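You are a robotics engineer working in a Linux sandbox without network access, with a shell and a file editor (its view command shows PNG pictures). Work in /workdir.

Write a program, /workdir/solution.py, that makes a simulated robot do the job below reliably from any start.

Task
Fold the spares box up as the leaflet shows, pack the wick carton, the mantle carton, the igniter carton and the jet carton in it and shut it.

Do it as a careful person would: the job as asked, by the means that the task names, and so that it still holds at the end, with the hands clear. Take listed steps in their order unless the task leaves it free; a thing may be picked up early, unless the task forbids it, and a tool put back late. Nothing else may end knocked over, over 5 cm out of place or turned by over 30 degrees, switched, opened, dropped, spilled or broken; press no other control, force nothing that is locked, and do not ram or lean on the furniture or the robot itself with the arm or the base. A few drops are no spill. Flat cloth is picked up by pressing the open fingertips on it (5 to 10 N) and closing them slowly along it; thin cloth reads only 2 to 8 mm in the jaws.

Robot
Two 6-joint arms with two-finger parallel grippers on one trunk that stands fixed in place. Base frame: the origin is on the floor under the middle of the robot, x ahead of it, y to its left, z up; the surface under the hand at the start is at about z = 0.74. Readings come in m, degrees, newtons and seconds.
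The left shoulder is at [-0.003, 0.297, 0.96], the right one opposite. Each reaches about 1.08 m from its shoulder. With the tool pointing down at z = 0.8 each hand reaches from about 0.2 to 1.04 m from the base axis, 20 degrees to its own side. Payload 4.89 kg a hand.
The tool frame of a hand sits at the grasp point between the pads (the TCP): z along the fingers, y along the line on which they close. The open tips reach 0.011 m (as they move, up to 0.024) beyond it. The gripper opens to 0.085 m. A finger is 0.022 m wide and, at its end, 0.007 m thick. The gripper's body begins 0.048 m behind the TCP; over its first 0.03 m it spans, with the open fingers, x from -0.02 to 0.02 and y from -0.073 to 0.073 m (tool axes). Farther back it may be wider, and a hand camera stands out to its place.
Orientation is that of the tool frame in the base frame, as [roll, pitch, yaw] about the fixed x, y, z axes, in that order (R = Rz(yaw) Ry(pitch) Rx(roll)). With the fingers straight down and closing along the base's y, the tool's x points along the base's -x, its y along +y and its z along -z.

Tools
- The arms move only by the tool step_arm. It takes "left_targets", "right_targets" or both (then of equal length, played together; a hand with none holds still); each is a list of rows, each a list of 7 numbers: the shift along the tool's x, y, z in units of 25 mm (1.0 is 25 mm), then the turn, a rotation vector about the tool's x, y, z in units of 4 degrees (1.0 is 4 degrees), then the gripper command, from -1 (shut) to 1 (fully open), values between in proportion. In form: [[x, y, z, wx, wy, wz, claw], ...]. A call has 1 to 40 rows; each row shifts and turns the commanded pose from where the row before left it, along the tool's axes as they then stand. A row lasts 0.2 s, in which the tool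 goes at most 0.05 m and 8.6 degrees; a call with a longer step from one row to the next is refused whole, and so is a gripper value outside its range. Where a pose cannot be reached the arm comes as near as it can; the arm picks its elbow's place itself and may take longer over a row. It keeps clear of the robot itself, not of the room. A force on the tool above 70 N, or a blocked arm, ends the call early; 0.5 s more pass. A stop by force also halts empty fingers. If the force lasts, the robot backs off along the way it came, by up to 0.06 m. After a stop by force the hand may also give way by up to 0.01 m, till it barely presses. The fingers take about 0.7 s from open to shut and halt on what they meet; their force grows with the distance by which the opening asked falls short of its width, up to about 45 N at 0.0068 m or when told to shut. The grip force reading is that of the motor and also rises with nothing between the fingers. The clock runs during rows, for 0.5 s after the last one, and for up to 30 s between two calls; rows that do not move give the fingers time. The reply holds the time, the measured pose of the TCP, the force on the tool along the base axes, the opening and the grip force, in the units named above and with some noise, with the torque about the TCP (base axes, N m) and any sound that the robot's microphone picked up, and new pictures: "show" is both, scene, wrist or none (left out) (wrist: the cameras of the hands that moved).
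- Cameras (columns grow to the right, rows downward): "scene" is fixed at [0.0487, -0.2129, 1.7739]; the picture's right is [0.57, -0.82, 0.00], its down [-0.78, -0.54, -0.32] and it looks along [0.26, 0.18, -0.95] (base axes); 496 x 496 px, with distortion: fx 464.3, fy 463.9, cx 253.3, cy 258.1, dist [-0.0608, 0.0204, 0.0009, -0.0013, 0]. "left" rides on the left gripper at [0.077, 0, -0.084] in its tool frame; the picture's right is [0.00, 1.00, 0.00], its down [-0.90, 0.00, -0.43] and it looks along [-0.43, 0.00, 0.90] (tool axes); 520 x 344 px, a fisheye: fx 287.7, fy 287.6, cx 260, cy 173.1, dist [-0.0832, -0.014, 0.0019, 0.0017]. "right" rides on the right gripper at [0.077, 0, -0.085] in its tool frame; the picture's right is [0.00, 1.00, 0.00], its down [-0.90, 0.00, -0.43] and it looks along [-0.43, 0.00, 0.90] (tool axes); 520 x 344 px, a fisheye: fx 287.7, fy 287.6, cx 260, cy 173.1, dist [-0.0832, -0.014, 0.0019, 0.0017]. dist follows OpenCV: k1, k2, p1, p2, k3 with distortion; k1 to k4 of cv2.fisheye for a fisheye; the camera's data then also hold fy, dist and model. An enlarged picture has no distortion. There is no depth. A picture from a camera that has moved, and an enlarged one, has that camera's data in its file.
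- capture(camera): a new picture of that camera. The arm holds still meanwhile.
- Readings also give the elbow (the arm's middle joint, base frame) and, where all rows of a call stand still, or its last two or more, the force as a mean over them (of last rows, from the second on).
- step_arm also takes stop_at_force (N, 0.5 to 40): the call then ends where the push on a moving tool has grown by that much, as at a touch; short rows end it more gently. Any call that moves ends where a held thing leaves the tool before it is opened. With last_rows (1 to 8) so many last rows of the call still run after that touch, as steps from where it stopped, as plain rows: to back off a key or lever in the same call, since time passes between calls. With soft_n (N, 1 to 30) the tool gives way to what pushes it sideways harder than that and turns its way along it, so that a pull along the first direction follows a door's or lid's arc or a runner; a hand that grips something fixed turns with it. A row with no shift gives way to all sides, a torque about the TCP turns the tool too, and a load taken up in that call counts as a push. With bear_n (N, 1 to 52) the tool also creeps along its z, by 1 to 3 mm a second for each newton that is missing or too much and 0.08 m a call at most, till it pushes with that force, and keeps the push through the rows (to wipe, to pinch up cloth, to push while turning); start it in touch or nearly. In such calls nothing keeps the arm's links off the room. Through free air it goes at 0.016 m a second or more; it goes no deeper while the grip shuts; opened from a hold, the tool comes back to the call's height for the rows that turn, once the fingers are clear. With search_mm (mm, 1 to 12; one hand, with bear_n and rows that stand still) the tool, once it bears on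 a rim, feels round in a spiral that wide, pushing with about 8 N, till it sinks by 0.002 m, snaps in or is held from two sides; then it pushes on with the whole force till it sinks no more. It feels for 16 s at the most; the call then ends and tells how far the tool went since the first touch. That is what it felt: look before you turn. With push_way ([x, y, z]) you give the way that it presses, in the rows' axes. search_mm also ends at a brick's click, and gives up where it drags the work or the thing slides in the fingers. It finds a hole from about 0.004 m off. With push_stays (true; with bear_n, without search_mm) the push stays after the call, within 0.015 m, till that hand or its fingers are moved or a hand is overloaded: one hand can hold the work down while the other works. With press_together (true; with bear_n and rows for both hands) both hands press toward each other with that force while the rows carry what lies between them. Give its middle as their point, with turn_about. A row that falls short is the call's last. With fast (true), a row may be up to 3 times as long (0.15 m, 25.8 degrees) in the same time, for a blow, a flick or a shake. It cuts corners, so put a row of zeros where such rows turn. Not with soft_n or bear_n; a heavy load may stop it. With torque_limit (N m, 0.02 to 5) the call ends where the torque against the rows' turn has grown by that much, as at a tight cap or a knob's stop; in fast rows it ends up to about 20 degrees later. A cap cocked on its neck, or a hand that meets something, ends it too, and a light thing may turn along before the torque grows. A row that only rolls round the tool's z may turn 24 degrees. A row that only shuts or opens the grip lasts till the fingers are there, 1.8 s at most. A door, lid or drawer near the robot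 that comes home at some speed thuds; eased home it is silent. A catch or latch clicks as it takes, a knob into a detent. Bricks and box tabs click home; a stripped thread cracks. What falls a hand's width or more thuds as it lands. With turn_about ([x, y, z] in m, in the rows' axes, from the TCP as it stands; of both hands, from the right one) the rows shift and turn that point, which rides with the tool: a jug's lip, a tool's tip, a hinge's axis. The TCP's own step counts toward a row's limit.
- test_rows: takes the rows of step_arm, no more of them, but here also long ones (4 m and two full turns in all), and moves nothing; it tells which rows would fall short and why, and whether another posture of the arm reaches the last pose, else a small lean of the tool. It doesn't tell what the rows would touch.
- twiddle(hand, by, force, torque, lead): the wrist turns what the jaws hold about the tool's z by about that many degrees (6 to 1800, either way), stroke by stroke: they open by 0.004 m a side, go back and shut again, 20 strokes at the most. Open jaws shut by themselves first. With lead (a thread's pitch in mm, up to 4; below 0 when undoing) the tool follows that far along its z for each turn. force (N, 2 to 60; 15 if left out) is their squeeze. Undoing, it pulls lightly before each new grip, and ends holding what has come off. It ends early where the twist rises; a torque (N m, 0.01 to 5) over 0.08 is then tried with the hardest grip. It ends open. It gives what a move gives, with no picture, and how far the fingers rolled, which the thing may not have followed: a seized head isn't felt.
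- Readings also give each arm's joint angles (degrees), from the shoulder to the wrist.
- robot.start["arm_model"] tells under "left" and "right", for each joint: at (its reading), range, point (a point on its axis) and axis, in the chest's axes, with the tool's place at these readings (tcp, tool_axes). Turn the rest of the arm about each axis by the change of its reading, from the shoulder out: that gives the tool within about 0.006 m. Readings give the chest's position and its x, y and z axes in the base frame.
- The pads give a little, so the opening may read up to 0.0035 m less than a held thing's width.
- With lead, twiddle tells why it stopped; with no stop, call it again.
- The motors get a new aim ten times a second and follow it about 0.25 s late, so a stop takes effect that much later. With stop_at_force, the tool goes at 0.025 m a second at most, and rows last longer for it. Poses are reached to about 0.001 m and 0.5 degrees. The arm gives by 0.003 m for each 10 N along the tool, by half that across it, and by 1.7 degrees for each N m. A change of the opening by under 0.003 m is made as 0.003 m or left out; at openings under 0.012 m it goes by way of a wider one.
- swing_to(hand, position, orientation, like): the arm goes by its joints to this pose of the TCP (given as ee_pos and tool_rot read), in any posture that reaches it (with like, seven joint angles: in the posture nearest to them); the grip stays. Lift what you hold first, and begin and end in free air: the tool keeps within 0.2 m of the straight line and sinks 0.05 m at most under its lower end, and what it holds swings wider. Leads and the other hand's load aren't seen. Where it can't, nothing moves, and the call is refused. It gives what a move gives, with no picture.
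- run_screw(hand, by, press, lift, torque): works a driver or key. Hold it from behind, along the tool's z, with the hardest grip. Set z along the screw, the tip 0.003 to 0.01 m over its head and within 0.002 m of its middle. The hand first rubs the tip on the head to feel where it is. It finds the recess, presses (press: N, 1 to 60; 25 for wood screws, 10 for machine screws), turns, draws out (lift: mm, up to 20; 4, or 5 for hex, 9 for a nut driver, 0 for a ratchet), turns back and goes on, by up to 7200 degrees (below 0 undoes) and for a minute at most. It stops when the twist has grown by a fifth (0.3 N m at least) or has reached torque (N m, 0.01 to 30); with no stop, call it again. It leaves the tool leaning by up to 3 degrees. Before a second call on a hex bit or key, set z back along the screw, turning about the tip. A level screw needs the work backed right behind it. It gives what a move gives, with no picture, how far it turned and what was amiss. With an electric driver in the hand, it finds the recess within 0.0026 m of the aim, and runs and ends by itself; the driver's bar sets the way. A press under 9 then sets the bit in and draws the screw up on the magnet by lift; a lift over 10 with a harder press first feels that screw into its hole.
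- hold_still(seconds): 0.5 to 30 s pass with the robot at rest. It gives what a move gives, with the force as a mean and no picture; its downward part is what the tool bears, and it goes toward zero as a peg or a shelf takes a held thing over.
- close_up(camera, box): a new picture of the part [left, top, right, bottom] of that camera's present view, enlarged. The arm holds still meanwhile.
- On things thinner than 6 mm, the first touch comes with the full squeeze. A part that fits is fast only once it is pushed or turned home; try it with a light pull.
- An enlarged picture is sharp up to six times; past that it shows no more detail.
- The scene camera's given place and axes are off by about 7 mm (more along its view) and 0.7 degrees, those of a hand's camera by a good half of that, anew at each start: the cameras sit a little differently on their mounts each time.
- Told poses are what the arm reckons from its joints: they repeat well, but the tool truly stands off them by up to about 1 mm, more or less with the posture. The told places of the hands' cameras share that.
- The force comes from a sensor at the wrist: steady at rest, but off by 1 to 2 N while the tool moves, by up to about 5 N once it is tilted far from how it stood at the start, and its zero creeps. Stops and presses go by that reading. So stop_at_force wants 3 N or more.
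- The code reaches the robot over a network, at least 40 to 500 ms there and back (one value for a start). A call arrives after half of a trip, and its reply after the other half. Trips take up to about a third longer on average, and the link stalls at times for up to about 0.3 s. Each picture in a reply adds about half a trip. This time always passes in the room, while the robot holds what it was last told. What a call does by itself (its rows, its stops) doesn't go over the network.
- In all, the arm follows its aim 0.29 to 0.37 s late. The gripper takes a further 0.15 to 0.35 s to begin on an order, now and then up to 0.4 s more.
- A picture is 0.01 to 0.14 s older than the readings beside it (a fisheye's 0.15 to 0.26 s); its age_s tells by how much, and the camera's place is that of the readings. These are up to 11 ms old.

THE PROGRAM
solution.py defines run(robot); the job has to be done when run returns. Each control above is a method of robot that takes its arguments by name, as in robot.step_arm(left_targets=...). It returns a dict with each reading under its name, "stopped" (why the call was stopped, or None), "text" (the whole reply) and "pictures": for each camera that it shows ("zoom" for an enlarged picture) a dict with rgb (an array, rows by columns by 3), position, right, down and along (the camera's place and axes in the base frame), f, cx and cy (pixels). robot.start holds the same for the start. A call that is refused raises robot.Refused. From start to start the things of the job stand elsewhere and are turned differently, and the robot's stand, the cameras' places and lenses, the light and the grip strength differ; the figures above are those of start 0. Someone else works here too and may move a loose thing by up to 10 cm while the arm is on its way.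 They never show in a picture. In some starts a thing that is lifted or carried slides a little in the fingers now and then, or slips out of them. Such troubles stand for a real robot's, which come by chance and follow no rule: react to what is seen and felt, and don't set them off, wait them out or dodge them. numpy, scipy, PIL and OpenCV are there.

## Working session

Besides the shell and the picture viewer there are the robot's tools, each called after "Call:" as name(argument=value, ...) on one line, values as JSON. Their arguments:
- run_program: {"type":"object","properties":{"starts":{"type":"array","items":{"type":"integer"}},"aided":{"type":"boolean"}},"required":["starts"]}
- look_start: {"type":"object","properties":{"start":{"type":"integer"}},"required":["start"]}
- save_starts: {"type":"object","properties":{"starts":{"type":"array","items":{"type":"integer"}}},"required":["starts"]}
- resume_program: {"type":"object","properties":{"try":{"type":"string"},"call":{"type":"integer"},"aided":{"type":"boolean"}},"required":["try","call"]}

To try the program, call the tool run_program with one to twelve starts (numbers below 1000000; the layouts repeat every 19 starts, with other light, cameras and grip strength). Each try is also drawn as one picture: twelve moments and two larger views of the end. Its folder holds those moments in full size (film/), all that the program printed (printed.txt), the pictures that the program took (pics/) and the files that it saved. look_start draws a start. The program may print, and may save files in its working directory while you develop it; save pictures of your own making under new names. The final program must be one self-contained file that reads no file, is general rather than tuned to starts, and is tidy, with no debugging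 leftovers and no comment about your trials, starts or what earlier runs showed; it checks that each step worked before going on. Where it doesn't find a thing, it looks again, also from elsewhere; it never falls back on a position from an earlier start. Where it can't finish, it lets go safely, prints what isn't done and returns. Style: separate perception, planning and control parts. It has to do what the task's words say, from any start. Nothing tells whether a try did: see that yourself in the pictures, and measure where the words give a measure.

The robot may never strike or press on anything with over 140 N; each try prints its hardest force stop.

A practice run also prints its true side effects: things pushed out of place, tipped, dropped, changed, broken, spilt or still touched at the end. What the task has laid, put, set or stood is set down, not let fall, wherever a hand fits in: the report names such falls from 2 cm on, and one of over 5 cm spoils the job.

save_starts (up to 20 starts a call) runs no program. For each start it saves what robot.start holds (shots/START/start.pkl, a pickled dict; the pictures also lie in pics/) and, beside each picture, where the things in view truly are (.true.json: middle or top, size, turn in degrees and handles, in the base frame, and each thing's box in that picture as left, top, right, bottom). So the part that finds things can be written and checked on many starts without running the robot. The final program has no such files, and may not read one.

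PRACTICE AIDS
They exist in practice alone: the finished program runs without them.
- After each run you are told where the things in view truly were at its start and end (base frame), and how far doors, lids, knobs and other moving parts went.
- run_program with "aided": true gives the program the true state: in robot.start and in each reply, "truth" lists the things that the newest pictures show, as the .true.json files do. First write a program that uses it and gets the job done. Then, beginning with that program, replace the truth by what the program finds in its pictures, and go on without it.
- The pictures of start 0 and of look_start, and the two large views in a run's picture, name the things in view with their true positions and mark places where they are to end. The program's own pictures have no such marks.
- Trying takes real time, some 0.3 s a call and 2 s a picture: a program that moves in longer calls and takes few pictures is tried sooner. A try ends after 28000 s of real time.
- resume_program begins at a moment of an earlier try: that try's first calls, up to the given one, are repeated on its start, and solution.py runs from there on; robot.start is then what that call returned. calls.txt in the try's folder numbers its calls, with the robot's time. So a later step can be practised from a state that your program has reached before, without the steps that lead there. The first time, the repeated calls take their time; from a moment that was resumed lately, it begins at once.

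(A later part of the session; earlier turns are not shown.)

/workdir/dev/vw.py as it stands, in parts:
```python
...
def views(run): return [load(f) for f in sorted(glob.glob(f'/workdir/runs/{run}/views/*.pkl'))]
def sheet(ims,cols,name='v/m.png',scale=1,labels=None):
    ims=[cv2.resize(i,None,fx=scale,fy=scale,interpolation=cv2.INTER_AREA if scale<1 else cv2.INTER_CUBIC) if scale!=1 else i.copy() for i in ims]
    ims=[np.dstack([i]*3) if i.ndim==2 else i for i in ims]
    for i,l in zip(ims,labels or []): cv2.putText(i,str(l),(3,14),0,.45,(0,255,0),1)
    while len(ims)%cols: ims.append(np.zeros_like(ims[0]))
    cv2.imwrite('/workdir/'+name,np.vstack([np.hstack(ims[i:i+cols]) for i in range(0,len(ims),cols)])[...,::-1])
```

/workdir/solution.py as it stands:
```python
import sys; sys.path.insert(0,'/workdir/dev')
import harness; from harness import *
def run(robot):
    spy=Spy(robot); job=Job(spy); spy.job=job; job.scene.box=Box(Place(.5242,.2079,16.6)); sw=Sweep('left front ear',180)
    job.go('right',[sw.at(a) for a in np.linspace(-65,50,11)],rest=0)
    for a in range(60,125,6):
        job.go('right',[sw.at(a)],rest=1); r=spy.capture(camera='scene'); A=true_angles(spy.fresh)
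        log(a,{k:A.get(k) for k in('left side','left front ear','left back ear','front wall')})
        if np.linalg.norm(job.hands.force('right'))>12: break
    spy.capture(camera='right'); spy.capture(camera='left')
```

```bash
cd /workdir; cat src/e_job.py
```

```text
from d_control import *  # DEV
from b_perception import *  # DEV


# ======================================================================================
# The job, 1: getting about, looking and making room
# ======================================================================================

OVERVIEWS = (("right", .45, -.15, 180), ("right", .45, .1, 200), ("left", .45, .22, 180), ("left", .55, .1, 140),
             ("left", .38, .3, 220), ("right", .55, -.15, 220), ("right", .4, -.05, 150))
CALIBRATION_VIEWS = ((180, .3, 5), (115, .34, 25), (265, .34, 25), (200, .3, 38), (90, .33, 5), (250, .33, 5),
                     (135, .3, 8), (160, .38, 28), (215, .4, 15))


class Worker:
    """Keeps the scene up to date and gets the hands and the box to where a step needs them."""

    def __init__(self, robot):
        self.hands = Hands(robot)
        self.scene = Scene()
        self.mounts = {hand: np.zeros(6) for hand in HANDS}     # how far each camera is off its told place and axes
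        self.spots = {}     # for a hand that holds the card down: its pose in the box's frame
        self.unsure = []    # the panels that were worked on since the last look

    @property
    def box(self):
        return self.scene.box

    def expect(self, angles=None, **changes):
        """Notes what a move should have done to the box, till the next look."""
        self.scene.box = replace(self.box.bent(angles or {}), **changes)

    def go(self, hand, poses, **options):
        """Moves a hand through poses given in the box's frame."""
        return self.hands.move(**{hand: [self.box.place.pose(pose) for pose in poses]}, **options)

    def go_both(self, left, right, **options):
        place = self.box.place
        self.hands.move(left=[place.pose(pose) for pose in left], right=[place.pose(pose) for pose in right], **options)

    def travel(self, hand, goal):
        """Moves a hand through free air; the other hand makes way if it has to and may."""
        hands, other = self.hands, OTHER[hand]
        if other not in hands.holds and goal is not PARKED[hand]:
            self.park(other)
        hands.move(step=.045, **{hand: free_path(self.scene, hand, hands.aims[hand], goal, hands.pose(other))})
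        hands.settle(hand)

    def reach(self, hand, pose):
        """Travels to a pose given in the box's frame."""
        self.travel(hand, self.box.place.pose(pose))

    def park(self, hand):
        if np.linalg.norm(self.hands.aims[hand].p - PARKED[hand].p) > .01:
            self.rise(hand)
            self.travel(hand, PARKED[hand])

    def rise(self, hand):
        """Takes a hand straight up out of the work, if it is in it."""
        here, other = self.hands.pose(hand), OTHER[hand]
        height = TABLE + .1 - here.p[2]
        self.spots.pop(hand, None)
        self.hands.holds.pop(hand, None)
        if height > .01:
            room = room_between(Arm(hand, here.shifted(height * Z)), Arm(other, self.hands.pose(other)))
            if room < ENOUGH_ROOM and self.hands.pose(other).p[2] > TABLE + .09:
                self.park(other)
            self.hands.lift_off(hand, height)

    def holding(self, hand, pose):
        return hand in self.spots and same_pose(pose, self.spots[hand])

    def hold(self, hand, pose, force):
        """Has a hand press the card down at a pose in the box's frame."""
        self.rise(hand)
        self.reach(hand, pose.shifted(.08 * Z))
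        self.hands.press(hand, self.box.place.pose(pose), force)
        self.spots[hand] = pose

    def check_hold(self, hand):
        off = self.box.place.local(self.hands.pose(hand).p) - self.spots[hand].p
        if np.linalg.norm(off[:2]) > .012 and not self.box.rocked:
            self.rise(hand)
            raise Trouble("the box is not where the hand came down")

    def view(self, hand, pose):
        self.travel(hand, pose)
        return View(hand, self.hands.picture(hand), {each: self.hands.pose(each) for each in HANDS}, self.mounts[hand])

    def views(self, hand, points, yaw, distance, tilts=(8, 25)):
        """Takes pictures of the points, from up to three places, for as long as more are asked for."""
        other = OTHER[hand]
        self.rise(hand)
        if other not in self.hands.holds:
            self.park(other)
        for pose in viewpoints(self.scene, hand, self.hands.pose(other), points, yaw, distance, tilts)[:3]:
            yield self.view(hand, pose)

    def spot_carton(self, view, name, reach=.13):
        """Notes where a carton is if the view shows it near where it was, and returns whether it does."""
        around = self.scene.cartons.get(name, self.scene.board).place
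        carton = find_carton(view, name, around, reach, self.scene.floor_at)
        if carton:
            self.scene.cartons[name] = carton
        return bool(carton)

    def look(self, hand):
        """Finds the box's place and the angles of the unsure panels, from more than one side if need be."""
        points = np.r_[self.box.spheres()[::3], self.box.spheres(self.unsure or ["bottom"])][:, :3]
        tilts, views = (38, 25) if "lid" in self.unsure else (8, 25), []
        for view in self.views(hand, self.box.place.point(points), self.box.place.yaw, .33, tilts):
            views.append(view)
            box, clear = fit_box(views, self.box, self.unsure)
            if clear and pinned_down(views, box):
                break
        if not views or not pinned_down(views, box):
            raise Trouble("the box is not to be seen")
        self.scene.box, self.unsure = box, []
        for name in CARTONS:
            self.spot_carton(views[0], name)

    def locate(self, name):
        """Finds a carton from close above. If it is not where it was, the board and the box are searched too."""
        scene = self.scene
        board, box = scene.board.place.origin, self.box.place.origin
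        searches = [(scene.cartons.get(name, scene.board).place.origin, .24), ((board + box) / 2, .36), (board, .33), (box, .33)]
        for (point, distance), hand in itertools.product(searches, ("right", "left")):
            for view in itertools.islice(self.views(hand, point[None], 0, distance), 1):
                scene.board = find_board([view]) or scene.board
                if self.spot_carton(view, name, .13 if distance < .3 else .35):
                    seen = scene.cartons[name].place.origin
                    if distance < .3 and np.linalg.norm(seen - point) < .025:
                        return
                    if any(self.spot_carton(close, name) for close in self.views(hand, seen[None], 0, .24)):
                        return
        raise Trouble(f"the {name} carton is not to be seen")

    def survey(self):
        """Finds everything on the table, and corrects the cameras' mounts by the flat blank."""
        self.scene, views = Scene(), []
        for hand in HANDS:
            self.mounts[hand][:] = 0
            self.hands.lift_off(hand, max(1.09 - self.hands.pose(hand).p[2], .01))
        for hand, x, y, azimuth in OVERVIEWS:
            views.append(self.view(hand, viewpoint(vec(x, y, TABLE), azimuth, .48, 5)))
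            scene = find_scene(views) if len(views) >= 3 else None
            if scene:
                break
        else:
            raise Trouble("the box, the leaflet or the board is not to be seen")
        self.scene, close = scene, []
        for hand, along in (("left", .08), ("right", .02)):
            poses = [viewpoint(self.box.place.point(along * Y), *option) for option in CALIBRATION_VIEWS]
            free = [pose for pose in poses if air_room(scene, hand, pose, PARKED[OTHER[hand]]) > ENOUGH_ROOM]
            close += [self.view(hand, pose) for pose in sorted(free[:4], key=lambda pose: to_coordinates(hand, pose)[5])]
        box = calibrate(close, self.box)
        if not box:
            raise Trouble("the views of the blank do not agree")
        self.scene = replace(find_scene(views) or scene, box=box)
        for name in CARTONS:
            any(self.spot_carton(view, name, .25) for view in views)

    def raised_sides(self):
        return [side for side in SIDES if abs(self.box.angles[side] - 90) < 20]

    def room_here(self, step):
        return step_room(step, np.array([self.box.place]), self.scene.blocks())[0]

    def make_room(self, steps):
        """Slides the box, if the first of the steps needs it, to where all of them can be done."""
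        for _ in range(3):
            if self.room_here(steps[0]) > ENOUGH_ROOM or not self.raised_sides():
                break
            place, room = choose_place(self.scene, steps, self.raised_sides())
            if room < ENOUGH_ROOM and len(steps) > 1:
                place, room = choose_place(self.scene, steps[:1], self.raised_sides())
            if room < self.room_here(steps[0]) + .002:
                break
            self.slide(place)

    def slide(self, place):
        """Slides the box over the table by a raised side."""
        way, _ = best_way(list(slide_ways(self.raised_sides())), [self.box.place, place], self.scene.blocks())
        hand, (side, azimuth) = way.hand, way.path
        self.let_go()
        self.look(hand)
        self.reach(hand, side_pinch(side, azimuth, .08, .036))
        self.hands.approach(hand, self.box.place.pose(side_pinch(side, azimuth, .01, .036)))
        if not .0012 < self.hands.grip(hand, 0) < .008:
            raise Trouble("the side was not caught between the fingers")
        path = [Place(*at).pose(side_pinch(side, azimuth, .0105, 0)) for at in np.linspace(self.box.place, place, 15)]
        try:
            self.hands.move(step=.012, carrying=True, **{hand: path})
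        finally:
            nearest = np.argmin([np.linalg.norm(pose.p - self.hands.pose(hand).p) for pose in path])
            self.expect(place=Place(*np.linspace(self.box.place, place, 15)[nearest]))
        self.hands.grip(hand, .03)
        self.look(hand)

    def choose_way(self, step, later=()):
        """Gets the box to lie right for a step, and returns the way to do it."""
        ways = WAYS[step]
        if not self.box.rocked:
            self.make_room([step, *later])
        elif "right" in self.spots:
            ways = [way for way in ways if self.holding("right", way.hold)]
        way, room = best_way(ways, [self.box.place], self.scene.blocks(), self.spots.values())
        if room < -.003:
            raise Trouble(f"no room to work on the {step}")
        return way

    def prepare(self, step, force, later=()):
        """Also has the other hand hold the card down with that force, and takes a last look."""
        way = self.choose_way(step, later)
        holder = OTHER[way.hand]
        if not self.holding(holder, way.hold):
            if not self.box.rocked:
                self.park(way.hand)
            self.hold(holder, way.hold, force)
            self.look(way.hand)
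            self.check_hold(holder)
        return way

    def let_go(self):
        """Lets go safely, but for the hold that keeps a rocked box from falling back."""
        for hand in sorted(HANDS, key=lambda hand: hand in self.hands.holds):
            if not (hand in self.spots and self.box.rocked):
                self.hands.release(hand)
                self.rise(hand)


# ======================================================================================
# The job, 2: the steps. Each one checks its work, and skips what is done when it is tried again
# ======================================================================================

LEAST_ANGLES = {**dict.fromkeys(SIDES, 85), **dict.fromkeys(FRONT_EARS + BACK_EARS, 70), **dict.fromkeys(WINGS, 35),
                "front wall": 82, "back wall": 18, "flap": 93}
TRAY_STEPS = [*SIDES, *BACK_EARS, *FRONT_EARS, "front wall"]
CARRY_HEIGHT = .0495
SQUEEZE = .004


class Job(Worker):

    def unfolded(self, names):
        return [name for name in names if self.box.angles[name] < LEAST_ANGLES[name]]

    def check_fold(self, hand, name):
        self.look(hand)
        if self.unfolded([name]):
            raise Trouble(f"the {name} stands at only {self.box.angles[name]:.0f} degrees")

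    def crease(self, hand, name, lever, dwell):
        """Levers a flat panel up and bends it past the angle at which it is to stay, as card springs back."""
        self.reach(hand, lever.above())
        self.unsure = [name]
        if self.box.angles[name] < 20:
            self.expect(place=self.hands.lever_up(hand, lever, self.box.place))
        else:
            self.hands.approach(hand, self.box.place.pose(lever.beside(lever.length + .008, .002)))
        self.go(hand, [lever.bend(angle) for angle in np.linspace(80, PEAKS[name], 8)], step=.006)
        self.hands.wait(dwell)
        self.go(hand, [lever.bend(angle) for angle in np.linspace(PEAKS[name], 58, 6)] + [lever.bend(58).shifted(.06 * Z)])
        self.expect({name: .56 * PEAKS[name]})

    def fold_sides(self):
        for name in sorted(self.unfolded(SIDES), key=self.room_here, reverse=True):
            way = self.prepare(name, 40, self.unfolded(TRAY_STEPS[2:]))
            self.crease(way.hand, name, way.path, 6)
            self.expect({name.replace("side", ear): -42 for ear in ("front ear", "back ear")})
            self.check_fold(way.hand, name)

    def fold_ears(self):
        for name in self.unfolded(BACK_EARS + FRONT_EARS):
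            way = self.prepare(name, 40 if name in FRONT_EARS else 20, TRAY_STEPS[TRAY_STEPS.index(name) + 1:])
            hand, sweep = way.hand, way.path
            self.reach(hand, sweep.above())
            self.hands.approach(hand, self.box.place.pose(sweep.at(sweep.START)))
            self.unsure = [name]
            self.go(hand, [sweep.at(angle) for angle in np.linspace(sweep.START + 10, sweep.PEAK, 20)])
            self.hands.wait(4)
            self.go(hand, [sweep.at(angle) for angle in np.linspace(sweep.PEAK, 70, 6)] + [sweep.at(70, .08)])
            self.expect({name: 84})
            self.check_fold(hand, name)

    def fold_front(self):
        """Rolls the front wall over its ears, pinches the inner wall to it and presses the tabs into their slots."""
        way = self.prepare("front wall", 40)
        hand, roll = way.hand, way.path
        self.hands.sounds = ""
        self.roll_over(hand, roll)
        self.pinch_inner_wall(hand, roll)
        self.expect(LOCKED_TRAY)
        self.unsure = ["front wall"]
        for force in (24, 32, 40):
            self.go(hand, [roll.on_top(.055)])
            self.go(hand, [roll.on_top(.025)], guard=force)
            if self.hands.sounds.count("click") >= 2:
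                break
        seated = "click" in self.hands.sounds or self.hands.pose(hand).p[2] < self.box.place.pose(roll.on_top(.045)).p[2]
        self.check_fold(hand, "front wall")
        if not seated:
            raise Trouble("the tabs did not click home")
        self.expect(LOCKED_TRAY, locked=True)

    def roll_over(self, hand, roll):
        """Ends with the fingers on both sides of the front wall, from wherever the wall stands."""
        angle, self.unsure = self.box.angles["front wall"], ["front wall"]
        if angle < 20:
            self.reach(hand, roll.above())
            self.expect(place=self.hands.lever_up(hand, roll, self.box.place, until=50))
            self.go(hand, roll.upright() + roll.top_over(), step=.004)
        elif angle < 75:
            self.reach(hand, roll.again()[0])
            self.hands.approach(hand, self.box.place.pose(roll.again()[1]))
            self.go(hand, roll.again()[2:], step=.004)
        else:
            self.reach(hand, roll.inner_down()[0].shifted(.04 * Z))
        self.expect({"front wall": 50, "wall top": 50, "inner wall": 45})
        self.go(hand, roll.inner_down()[:1])
        if self.go(hand, roll.inner_down()[1:], step=.004, guard=25):
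            raise Trouble("a finger landed on the front wall")

    def pinch_inner_wall(self, hand, roll):
        """The hand rises as it shuts, so that the tabs do not scrape on the bottom."""
        self.go(hand, [roll.straddle(.009, .024, .0115)], step=.002, rest=5)
        for height, middle in ((.011, .0092), (.013, .0072), (.015, .0052), (.017, .0047)):
            self.go(hand, [roll.straddle(height, 0, middle)], step=.002, rest=1)
            if self.hands.pose(hand).gap < .012:
                break
        self.go(hand, [roll.straddle(.011, 0, .005)], step=.002)
        if not .006 < self.hands.pose(hand).gap < .012:
            raise Trouble("the inner wall did not go home")
        self.hands.grip(hand, .03)
        self.hands.lift_off(hand, .06)
        self.hands.grip(hand, 0)

    def fold_back_wall(self):
        """With the lid held flat, the tray is swung up about the back wall's crease. It stays rocked up."""
        if not self.unfolded(["back wall"]):
            return
        if not self.box.rocked:
            self.let_go()
            self.choose_way("back wall")
            self.hold("left", Rock.lid_press, 25)
            self.look("right")
            self.check_hold("left")
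            self.expect(rocked=True)
        start, self.unsure = self.box.angles["back wall"], ["back wall"]
        self.reach("right", Rock.swing(start, -.012).shifted(.08 * Z))
        self.hands.approach("right", self.box.place.pose(Rock.swing(start, -.012)))
        self.go("right", [Rock.swing(start)], step=.004)
        self.go("right", [Rock.swing(angle) for angle in np.linspace(start + 2, Rock.PEAK, 30)], step=.008)
        self.hands.wait(6)
        self.go("right", [Rock.swing(angle) for angle in range(85, 25, -5)] + [Rock.swing(30, -.04)], step=.008)
        self.expect({"back wall": 31})
        self.check_fold("right", "back wall")

    def fold_lid_panels(self):
        for name in self.unfolded([*WINGS, "flap"]):
            way = self.prepare("back wall", 38)
            self.crease("left", name, way.path[name], 6 if name == "flap" else 1)
            self.check_fold("left", name)

    def lower_tray(self):
        """One hand lets the lid rise while the other brings the tray down on the table."""
        if not (self.box and self.box.rocked):
            return
        hands, angle = self.hands, self.box.angles["back wall"]
        if not self.holding("left", Rock.on_lid(0)):
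            self.rise("left")
            self.reach("left", Rock.on_lid(0, .08))
            self.go("left", [Rock.on_lid(0, -.001)], step=.015)
            hands.holds["left"], self.spots["left"] = hands.aims["left"], Rock.on_lid(0)
        self.spots.pop("right", None)
        hands.lift_off("right", TABLE + .175 - hands.pose("right").p[2])
        self.reach("right", Rock.on_bottom(angle + 50))
        self.go("right", [Rock.on_bottom(angle + 20), Rock.on_bottom(angle - 3)], step=.01)
        self.expect(rocked=False)
        self.unsure = ["back wall"]
        self.go_both([Rock.on_lid(a) for a in np.linspace(0, angle, 15)],
                     [Rock.on_bottom(a) for a in np.linspace(angle - 3, 0, 15)])
        self.go("left", [Rock.on_lid(a) for a in np.linspace(angle, angle + 20, 6)])
        hands.lift_off("left", .08)
        self.rise("left")
        self.look("right")

    def pack(self, name):
        scene, hands = self.scene, self.hands
        self.make_room(["lid"])
        self.locate(name)
        if scene.stowed(scene.cartons[name]):
            return
        hand, pick, put, span, spot = plan_transfer(scene, name)
        self.travel(hand, pick.shifted(.07 * Z))
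        hands.approach(hand, pick)
        if abs(hands.grip(hand, span - SQUEEZE) - span) > .0025:
            hands.grip(hand, pick.gap)
            raise Trouble(f"the {name} carton was not caught between the fingers")
        height = put.p[2] + CARRY_HEIGHT - CARD
        try:
            if not hands.carry(hand, put, height):
                hands.carry(hand, pick, height)
        finally:
            scene.cartons[name] = replace(spot, place=spot.place._replace(x=hands.pose(hand).p[0], y=hands.pose(hand).p[1]))
        hands.grip(hand, put.gap)
        self.look(hand)
        self.locate(name)
        if not scene.stowed(scene.cartons[name]):
            raise Trouble(f"the {name} carton does not lie right in the tray")

    def shut(self):
        if self.box.lid_gap() > .07:
            self.carry_lid_over()
            self.tuck_wings()
        else:
            self.reach("left", Shut.behind(152, .168).shifted(.02 * Z))
        self.go("left", [Shut.behind(angle, .168) for angle in range(152, 190, 4)], guard=12)
        self.hands.wait(3)
        self.expect({"back wall": 90, "lid": 90})
        self.unsure = ["lid"]
        self.hands.lift_off("left", .08)
        self.look("right")
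        if self.box.lid_gap() > .009:
            raise Trouble("the lid did not stay shut")

    def carry_lid_over(self):
        """The right hand holds the tray by its front wall while the left brings the lid over."""
        hands = self.hands
        self.choose_way("lid")
        self.look("right")
        self.reach("right", Shut.pinch(z=.1))
        hands.approach("right", self.box.place.pose(Shut.pinch()))
        if not .006 < hands.grip("right", 0) < .013:
            raise Trouble("the front wall was not caught between the fingers")
        hands.holds["right"] = hands.aims["right"]
        carry, self.unsure = Shut.carry(min(self.box.angles["back wall"], 70) - 7), ["lid"]
        self.reach("left", carry[0].shifted(vec(0, .04, .1)))
        self.go("left", [carry[0].shifted(.04 * Y), carry[0].shifted(.02 * Y)])
        self.go("left", carry, step=.01)
        self.go("left", [Shut.behind(Shut.RIDGE, .1827), Shut.far_wing(Shut.RIDGE, Shut.WIDE)], step=.004)
        hands.holds = {"left": hands.aims["left"]}
        self.expect({"back wall": 90, "lid": Shut.RIDGE - 90})
        hands.grip("right", .02)
        self.go("right", Shut.let_go())

    def tuck_wings(self):
        """Both hands squeeze the wings in and bring the lid down till they are inside the tray."""
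        self.reach("right", Shut.near_wing(Shut.RIDGE, .14).shifted(.04 * Z))
        self.go("right", [Shut.near_wing(Shut.RIDGE, Shut.WIDE)], step=.01)
        for angle, x, step in ((Shut.RIDGE, Shut.TIGHT, .002), (Shut.ENTERED, Shut.TIGHT, .004), (Shut.ENTERED, Shut.WIDE, .004)):
            self.go_both([Shut.far_wing(angle, x)], [Shut.near_wing(angle, x)], step=step)
        self.hands.holds = {}
        self.expect({"lid": Shut.ENTERED - 90, **dict.fromkeys(WINGS, 90)})
        self.go("right", [Shut.near_wing(Shut.ENTERED, .15).shifted(.05 * Z)])
        self.park("right")

    def steps(self):
        """The steps in the leaflet's order, each with its name."""
        return [("find the things", self.survey), ("fold the sides up", self.fold_sides), ("fold the ears in", self.fold_ears),
                ("roll the front wall over", self.fold_front), ("fold the back wall", self.fold_back_wall),
                ("fold the wings and the flap", self.fold_lid_panels), ("lower the tray", self.lower_tray),
                *((f"pack the {name} carton", partial(self.pack, name)) for name in CARTONS), ("shut the lid", self.shut)]

    def attempt(self, name, step, tries=5):
        """Does a step; after a trouble it lets go, looks again and tries anew. Returns whether the step is done."""
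        for again in range(tries):
            try:
                if again:
                    self.let_go()
                if again and step != self.survey:
                    self.look("left" if "right" in self.spots else "right")
                step()
                return True
            except Trouble as trouble:
                print(f"Trouble with '{name}': {trouble}")
        return False

    def withdraw(self):
        """Leaves both hands clear of everything."""
        for action in (self.let_go, self.lower_tray, self.let_go, partial(self.park, "right"), partial(self.park, "left")):
            try:
                action()
            except Trouble as trouble:
                print(f"Trouble while withdrawing: {trouble}")


def run(robot):
    job = Job(robot)
    steps = job.steps()
    while steps and job.attempt(*steps[0]):
        steps.pop(0)
    job.withdraw()
    print("Not done: " + ", ".join(name for name, _ in steps) if steps else "The box is folded, packed and shut.")
```

```bash
cd /workdir; cat dev/build.py dev/vw.py dev/pv.py dev/dry.py
```

```text
"""Concatenates src/ into one self-contained file."""
import glob,re,sys
s='\n\n\n'.join(''.join(l for l in open(f) if not l.rstrip().endswith('# DEV')).strip() for f in sorted(glob.glob('/workdir/src/[a-e]_*.py')))+'\n'
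open(sys.argv[1] if len(sys.argv)>1 else '/workdir/solution.py','w').write(s); print(s.count('\n'),'lines')
"""Loads saved views."""
import pickle,glob,sys,cv2,numpy as np
sys.path[:0]=['/workdir/src','/workdir/dev']
def load(f):
    d=pickle.load(open(f,'rb')); d['picture']['rgb']=cv2.imdecode(d['picture']['rgb'],cv2.IMREAD_COLOR); d['file']=f; d['n']=int(f[-8:-4]); return d
def views(run): return [load(f) for f in sorted(glob.glob(f'/workdir/runs/{run}/views/*.pkl'))]
def sheet(ims,cols,name='v/m.png',scale=1,labels=None):
    ims=[cv2.resize(i,None,fx=scale,fy=scale,interpolation=cv2.INTER_AREA if scale<1 else cv2.INTER_CUBIC) if scale!=1 else i.copy() for i in ims]
    ims=[np.dstack([i]*3) if i.ndim==2 else i for i in ims]
    for i,l in zip(ims,labels or []): cv2.putText(i,str(l),(3,14),0,.45,(0,255,0),1)
    while len(ims)%cols: ims.append(np.zeros_like(ims[0]))
    cv2.imwrite('/workdir/'+name,np.vstack([np.hstack(ims[i:i+cols]) for i in range(0,len(ims),cols)])[...,::-1])
import sys,os; sys.path[:0]=['/workdir/dev','/workdir/src']; os.chdir('/tmp')
from vw import *; from b_perception import *; import harness
class S: pass
def truebox(v):
    s=S(); s.fresh={t:x for t,x in v['truth'].items()}; g=v['guess']; return harness.true_box(s,Box(Place(*g[0]),dict(g[1]),*g[2:]))
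def mk(v,m=None): return View(v['hand'],v['picture'],{h:Pose(*p) for h,p in v['poses'].items()},v.get('mount',np.zeros(6)).copy() if m is None else m)
def draw(v,view,box,k=2,reach=6):
    im=v['picture']['rgb'].copy(); im[np.isnan(view.light)]//=3; im=cv2.resize(im,None,fx=k,fy=k,interpolation=cv2.INTER_CUBIC)
    e=visible_edges(box,view.eye); p,n,o,E=evidence(view,box,e,reach); c=lambda q:tuple(((q+.5)*k-.5).round().astype(int))
    for i in range(len(p)):
        t=n[i][::-1]*[1,-1]*4; cv2.line(im,c(p[i]-t),c(p[i]+t),(0,255,255) if e.fluted[i] else (0,0,255),1)
        if np.nanmax(np.r_[E[i],0])>.1: j=np.nanargmax(E[i]); cv2.circle(im,c(p[i]+o[j]*n[i]),2,(0,255,0) if E[i,j]>.5 else (255,0,0),-1)
    return im
if __name__=='__main__':
    ims=[]
    for run,n in (('042_start14',15),('042_start14',99),('042_start14',232),('042_start14',306)):
        v=load(f'/workdir/runs/{run}/views/{n:04d}.pkl'); ims.append(draw(v,mk(v),truebox(v)))
    sheet(ims,2,scale=.8)
"""Kinematic dry run of the job (no physics): finds planning failures and plain bugs."""
import sys,os,time,traceback; os.makedirs('/tmp/dry%d'%os.getpid(),exist_ok=True); os.chdir('/tmp/dry%d'%os.getpid())
sys.path[:0]=['/workdir/dev']
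import harness; from harness import *
class Mock:
    class Refused(Exception): pass
    def __init__(s,k):
        s.start=layouts.start(k); s.clock=0; s.worst=(1,''); s.calls=0
        s.P={h:Pose(np.array(s.start[h+'_ee_pos']),Rotation.from_euler('xyz',s.start[h+'_tool_rot'],degrees=True).as_matrix(),.085) for h in HANDS}
    def frames(s):
        f=sys._getframe(); o={}
        while f: o.setdefault(f.f_code.co_name,f.f_locals); f=f.f_back
        return o
    def reply(s,stopped=None):
        r={'text':'heard: click, click','stopped':stopped,'clock':s.clock}; fr=s.frames(); s.calls+=1
        for h,p in s.P.items():
            F=np.zeros(3); gap=p.gap
            if 'press' in fr and fr['press']['hand']==h: F[2]=max(0,(fr['press']['pose'].p-p.p)[2])*3000
            if 'lever_up' in fr and fr['lever_up']['hand']==h and 'go' in fr and 'floor' in fr['lever_up']: F=fr['lever_up']['out']*14
            low=p.p[2]<TABLE+.055 and 'look' not in fr and 'let_go' not in fr
            if gap==0 and low and 'slide' in fr: gap=.003
            if gap==0 and low and ('pinch_inner_wall' in fr or 'carry_lid_over' in fr): gap=.0095
            if 'span' in fr.get('pack',()) and abs(gap+.004-fr['pack']['span'])<1e-4: gap+=.0035
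            r.update({h+'_ee_pos':p.p,h+'_tool_rot':Rotation.from_matrix(p.R).as_euler('xyz',degrees=True),h+'_finger_gap':gap,h+'_contact_force':F,h+'_grip_force':15})
        return r
    def hold_still(s,seconds): s.clock+=seconds; return s.reply()
    def capture(s,camera): return {**s.reply(),'pictures':{camera:None}}
    def step_arm(s,stop_at_force=None,**kw):
        n={len(v) for v in kw.values()}; assert len(n)==1 and 0<max(n)<=40; L={h:[] for h in HANDS}
        for i in range(max(n)):
            for h in HANDS:
                if h+'_targets' in kw:
                    q=np.array(kw[h+'_targets'][i]); p=s.P[h]; assert np.linalg.norm(q[:3])<=2 and np.linalg.norm(q[3:6])*4<=8.6 and abs(q[6])<=1,q
                    s.P[h]=Pose(p.p+p.R@q[:3]*.025,p.R@Rotation.from_rotvec(np.radians(q[3:6]*4)).as_matrix(),round((q[6]+1)/2*.085,5))
                L[h].append(s.P[h])
        A=[Arm(h,stack(L[h])) for h in HANDS]; sc=s.frames().get('main',{})['job'].scene; bl=[b for b in (sc.leaflet,) if b]
        for tag,v in (('between',room_between(*A).min()),*[(h,own_room(a,bl).min()) for h,a in zip(HANDS,A)]):
            if v<s.worst[0]: s.worst=(round(float(v),4),tag,[f'{f.name}:{f.lineno}' for f in traceback.extract_stack() if 'e_job' in f.filename][:3])
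        s.clock+=.2*max(n)+.7
        return s.reply('touch' if stop_at_force in(12,24) else None)
harness.DRY=True
e_job.View=lambda hand,picture,poses,mount:hand
def job(): return m.frames()['main']['job']
def fs(views): sc=layouts.true_scene(K); m.cartons=sc.cartons; sc.cartons={}; return sc
def cal(views,box): m.calib=[views.count(h) for h in HANDS]; return box
def fc(view,name,around,reach,floor): return job().scene.cartons.get(name) or m.cartons.get(name)
e_job.find_scene=fs; e_job.calibrate=cal; e_job.fit_box=lambda v,b,u:(b,True); e_job.pinned_down=lambda v,b:True; e_job.find_carton=fc; e_job.find_board=lambda v:None
for K in map(int,sys.argv[1:]):
    harness.LOG=open(f'/tmp/dry_{K}.txt','w'); m=Mock(K); t=time.time(); harness.main(m)
    print(K,'calib',m.calib,'calls',m.calls,'clock',round(m.clock),'cpu',round(time.time()-t),m.worst,'slides',open(f'/tmp/dry_{K}.txt').read().count('PLACE'),flush=True)
```

```bash
cd /workdir; for s in 3 4; do echo "##### $s"; sed -n '/=== shut/,$p' runs/043_start$s/log.txt | cut -c1-230 | grep -v 'travel\|view\.\|park' | head -70; done
```

```text
##### 3
=== shut the lid (call 371, clock 1039, real 1349)
#374 shut:418 L[12] p=(89.7,-58.6,16.0) F=(2.0,-1.1,5.7) g=76.3/1 
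#376 shut.lift_off:123 L[7] p=(90.0,-57.3,96.1) F=(0.0,-0.4,0.4) g=72.8/0 
     fit 1 clear LOOSE
     fit 2 UNCLEAR LOOSE
     fit 3 clear LOOSE
!!! Trouble with 'shut the lid': the box is not to be seen @ ['shut:423', 'look:117']
     fit 1 clear LOOSE
     fit 2 clear LOOSE
     fit 3 clear LOOSE
!!! Trouble with 'shut the lid': the box is not to be seen @ ['look:117']
     fit 1 clear pinned
     SEEN (0.4364,0.1650,-1.4) RS=90 LS=90 RF=90 LF=90 RB=83 LB=84 FW=89 WT=93 IW=86 BW=32 LID=5 FL=109 LW=44 RW=55 moved (-1.3,1.0,0.6) ERR (-2.1,-1.6,0.0) FL:101 LW:51 RW:51
   WAY 0 room 26
     fit 1 clear pinned
     SEEN (0.4379,0.1636,-1.9) RS=90 LS=90 RF=90 LF=90 RB=83 LB=83 FW=89 WT=93 IW=86 BW=28 LID=2 FL=108 LW=45 RW=56 moved (1.5,-1.4,-0.5) ERR (-0.5,-0.8,-0.4) LID:-2 FL:101 LW:51 RW:51
#395 carry_lid_over.approach:100 R[5] p=(-35.2,-92.5,48.5) F=(-0.7,0.1,-0.2) g=29.7/0 
#396 carry_lid_over.grip:95 R[5] p=(-35.2,-92.5,48.5) F=(-1.3,-0.4,0.7) g=9.7/27 
#398 shut.carry_lid_over:439 L[7] p=(88.5,338.2,59.0) F=(0.6,-0.9,0.5) g=71.9/0 
#399 shut.carry_lid_over:440 L[40] p=(87.6,70.4,201.6) F=(-0.5,0.2,0.7) g=71.9/0 
#400 shut.carry_lid_over:440 L[13] p=(87.8,14.7,177.9) F=(0.1,0.1,1.6) g=71.9/0 
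#401 shut.carry_lid_over:441 L[12] p=(87.7,-18.3,184.7) F=(0.7,-0.4,2.0) g=71.9/0 
#402 carry_lid_over.grip:95 R[5] p=(-35.4,-92.5,48.3) F=(-0.5,0.2,-0.5) g=19.6/0 
#403 shut.carry_lid_over:445 R[12] p=(-146.4,-159.7,221.5) F=(-0.6,0.4,-0.9) g=19.6/0 
#405 shut.tuck_wings:450 R[7] p=(-125.5,-14.8,167.3) F=(-0.8,0.1,-0.4) g=0.0/22 
#406 shut.tuck_wings:452 L[17] p=(60.8,-18.1,184.5) F=(6.0,-1.5,0.9) g=73.3/4 R[17] p=(-98.7,-14.9,168.3) F=(-7.4,0.9,0.7) g=0.0/21 
#407 shut.tuck_wings:452 L[17] p=(59.3,-53.1,138.6) F=(4.9,-2.5,2.8) g=72.8/3 R[17] p=(-98.2,-45.8,122.4) F=(-6.8,0.8,0.5) g=0.0/21 
#408 shut.tuck_wings:452 L[10] p=(67.7,-53.4,137.3) F=(-0.5,-0.7,1.4) g=71.9/0 R[10] p=(-107.1,-46.3,122.8) F=(-0.5,0.0,-0.4) g=0.0/22 stopped in row 4 (left hand): the held thing left the tool; the comman
#409 shut.tuck_wings:452 L[8] p=(87.9,-53.0,137.7) F=(0.2,-0.7,1.1) g=71.9/0 R[8] p=(-125.0,-46.9,122.4) F=(0.2,0.3,-0.1) g=0.0/21 
#410 shut.tuck_wings:455 R[5] p=(-163.6,-47.2,173.0) F=(0.2,0.1,-0.5) g=0.0/22 
#412 shut:418 L[12] p=(89.3,-59.1,16.4) F=(1.9,-1.3,5.6) g=75.7/1 
#414 shut.lift_off:123 L[7] p=(89.0,-58.9,96.4) F=(-0.4,-1.4,0.2) g=71.9/0 
     fit 1 clear LOOSE
     fit 2 clear LOOSE
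     fit 3 UNCLEAR LOOSE
!!! Trouble with 'shut the lid': the box is not to be seen @ ['shut:423', 'look:117']
     fit 1 clear LOOSE
     fit 2 UNCLEAR LOOSE
     fit 3 clear LOOSE
!!! Trouble with 'shut the lid': the box is not to be seen @ ['look:117']
     fit 1 clear LOOSE
     fit 2 clear LOOSE
     fit 3 clear LOOSE
!!! Trouble with 'shut the lid': the box is not to be seen @ ['look:117']
=== end (call 434, clock 1237, real 1610)
##### 4
=== shut the lid (call 338, clock 983, real 1251)
#341 shut:418 L[12] p=(90.4,-59.8,23.5) F=(-2.3,-1.5,3.9) g=74.0/0 stopped in row 11 (left hand): the force on the tool changed by as muc
#343 shut.lift_off:123 L[7] p=(91.0,-59.9,104.0) F=(-1.4,-0.9,2.1) g=72.5/0 
     fit 1 clear pinned
     SEEN (0.4341,0.1589,-2.7) RS=90 LS=90 RF=90 LF=90 RB=83 LB=84 FW=89 WT=93 IW=86 BW=27 LID=3 FL=101 LW=49 RW=56 moved (-1.2,-0.1,-0.2) ERR (-1.4,-0.8,-0.4) BW:31 RW:52
!!! Trouble with 'shut the lid': the lid did not stay shut @ ['shut:425']
     fit 1 clear pinned
     SEEN (0.4353,0.1590,-2.4) RS=90 LS=90 RF=90 LF=90 RB=82 LB=83 FW=89 WT=93 IW=86 BW=28 LID=3 FL=102 LW=49 RW=56 moved (1.2,0.1,0.3) ERR (0.0,0.9,0.0) BW:31 LID:-2 RW:52
#351 shut:418 L[12] p=(90.7,-59.7,25.0) F=(-2.6,-0.4,5.5) g=73.2/0 stopped in row 11 (left hand): the force on the tool changed by as muc
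#353 shut.lift_off:123 L[7] p=(90.6,-59.4,104.8) F=(-2.4,-0.6,2.4) g=72.5/0 
     fit 1 clear pinned
     SEEN (0.4341,0.1587,-2.6) RS=90 LS=90 RF=90 LF=90 RB=83 LB=84 FW=89 WT=93 IW=86 BW=27 LID=3 FL=101 LW=49 RW=56 moved (-1.2,-0.3,-0.2) ERR (-1.4,-1.0,-0.3) BW:31 RW:52
!!! Trouble with 'shut the lid': the lid did not stay shut @ ['shut:425']
     fit 1 clear pinned
     SEEN (0.4351,0.1591,-2.5) RS=90 LS=90 RF=90 LF=90 RB=82 LB=83 FW=89 WT=93 IW=86 BW=28 LID=3 FL=102 LW=49 RW=56 moved (1.0,0.4,0.1) ERR (-0.3,1.0,0.0) BW:31 LID:-2 RW:52
   WAY 0 room 24
     fit 1 clear pinned
     SEEN (0.4352,0.1590,-2.5) RS=90 LS=90 RF=90 LF=90 RB=82 LB=83 FW=89 WT=93 IW=86 BW=28 LID=3 FL=102 LW=48 RW=56 moved (0.2,-0.0,-0.0) ERR (-0.1,1.0,-0.0) BW:31 LID:-2 RW:52
#362 carry_lid_over.approach:100 R[5] p=(-36.0,-93.3,48.7) F=(0.1,-0.2,-0.1) g=30.4/0 
#363 carry_lid_over.grip:95 R[5] p=(-36.1,-93.3,48.6) F=(0.9,-0.4,0.0) g=9.6/33 
#365 shut.carry_lid_over:439 L[7] p=(87.2,339.1,58.2) F=(-1.9,-0.6,2.5) g=72.0/0 
#366 shut.carry_lid_over:440 L[40] p=(88.2,70.7,200.5) F=(-1.9,0.5,2.5) g=72.0/0 
#367 shut.carry_lid_over:440 L[13] p=(87.7,14.6,176.6) F=(-1.9,0.2,3.7) g=72.0/0 
#368 shut.carry_lid_over:441 L[12] p=(88.2,-17.6,183.3) F=(-1.8,-0.2,3.8) g=72.0/1 
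#369 carry_lid_over.grip:95 R[5] p=(-35.7,-93.0,48.6) F=(0.7,0.5,0.1) g=19.6/0 
#370 shut.carry_lid_over:445 R[12] p=(-145.7,-159.0,221.7) F=(0.9,-0.1,-1.2) g=19.6/0 
#372 shut.tuck_wings:450 R[7] p=(-124.9,-14.8,167.3) F=(-0.1,-0.3,-0.4) g=0.0/27 
#373 shut.tuck_wings:452 L[17] p=(61.6,-17.7,183.7) F=(7.6,-1.8,5.0) g=74.8/5 R[17] p=(-99.8,-14.9,167.3) F=(-10.9,0.5,-0.9) g=0.0/27 
#374 shut.tuck_wings:452 L[17] p=(61.4,-52.1,138.5) F=(3.0,-0.4,3.7) g=72.0/3 R[17] p=(-99.7,-46.8,121.8) F=(-4.5,-0.5,-1.3) g=0.0/26 stopped in row 17 (left hand): the held thing left the tool; the comma
#375 shut.tuck_wings:452 L[3] p=(60.2,-52.4,137.9) F=(5.7,-0.4,3.5) g=72.5/4 R[3] p=(-97.0,-47.3,122.6) F=(-8.7,0.2,-0.4) g=0.0/27 
#376 shut.tuck_wings:452 L[10] p=(86.9,-52.6,137.1) F=(-2.7,-0.6,3.2) g=71.2/0 R[10] p=(-124.0,-46.5,122.8) F=(0.5,-0.1,-1.0) g=0.0/27 
#377 shut.tuck_wings:455 R[5] p=(-162.2,-47.0,173.4) F=(0.2,0.0,-0.8) g=0.0/27 
#379 shut:418 L[12] p=(86.1,-60.5,37.1) F=(-3.5,-0.3,7.2) g=72.0/2 stopped in row 10 (left hand): the force on the tool changed by as muc
#381 shut.lift_off:123 L[7] p=(85.2,-61.2,116.9) F=(-2.7,-1.4,2.0) g=71.2/0 
     fit 1 clear pinned
     SEEN (0.4367,0.1846,-2.4) RS=90 LS=90 RF=90 LF=90 RB=82 LB=82 FW=89 WT=93 IW=86 BW=91 LID=96 FL=102 LW=87 RW=90 gap=-22.7 moved (0.4,25.7,0.1) ERR (-1.9,1.1,0.1) LB:90 LID:90
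=== end (call 385, clock 1151, real 1465)
```

```bash
cd /workdir; ls runs/043_start3 runs/043_start3/film; ls runs/043_start3/views | tail -22; cat > /tmp/a.py <<'E'
import sys; sys.path[:0]=['/workdir/dev']
from vw import *
V=[v for v in views('043_start3') if v['n']>=376]
sheet([v['picture']['rgb'] for v in V][:16],4,scale=.75,labels=[v['n'] for v in V])
E
python /tmp/a.py
```

```text
runs/043_start3:
calls.txt
film
film.png
log.txt
pics
printed.txt
solution.py
state_1.pkl
state_185.pkl
state_211.pkl
state_243.pkl
state_28.pkl
state_297.pkl
state_309.pkl
state_332.pkl
state_345.pkl
state_358.pkl
state_371.pkl
state_63.pkl
views

runs/043_start3/film:
00_0s.png
01_44s.png
02_94s.png
03_143s.png
04_210s.png
05_301s.png
06_378s.png
07_528s.png
08_737s.png
09_910s.png
10_1067s.png
11_1237s.png
0356.pkl
0358.pkl
0360.pkl
0369.pkl
0371.pkl
0379.pkl
0381.pkl
0383.pkl
0385.pkl
0387.pkl
0389.pkl
0391.pkl
0393.pkl
0417.pkl
0419.pkl
0421.pkl
0423.pkl
0425.pkl
0427.pkl
0429.pkl
0431.pkl
0433.pkl
```

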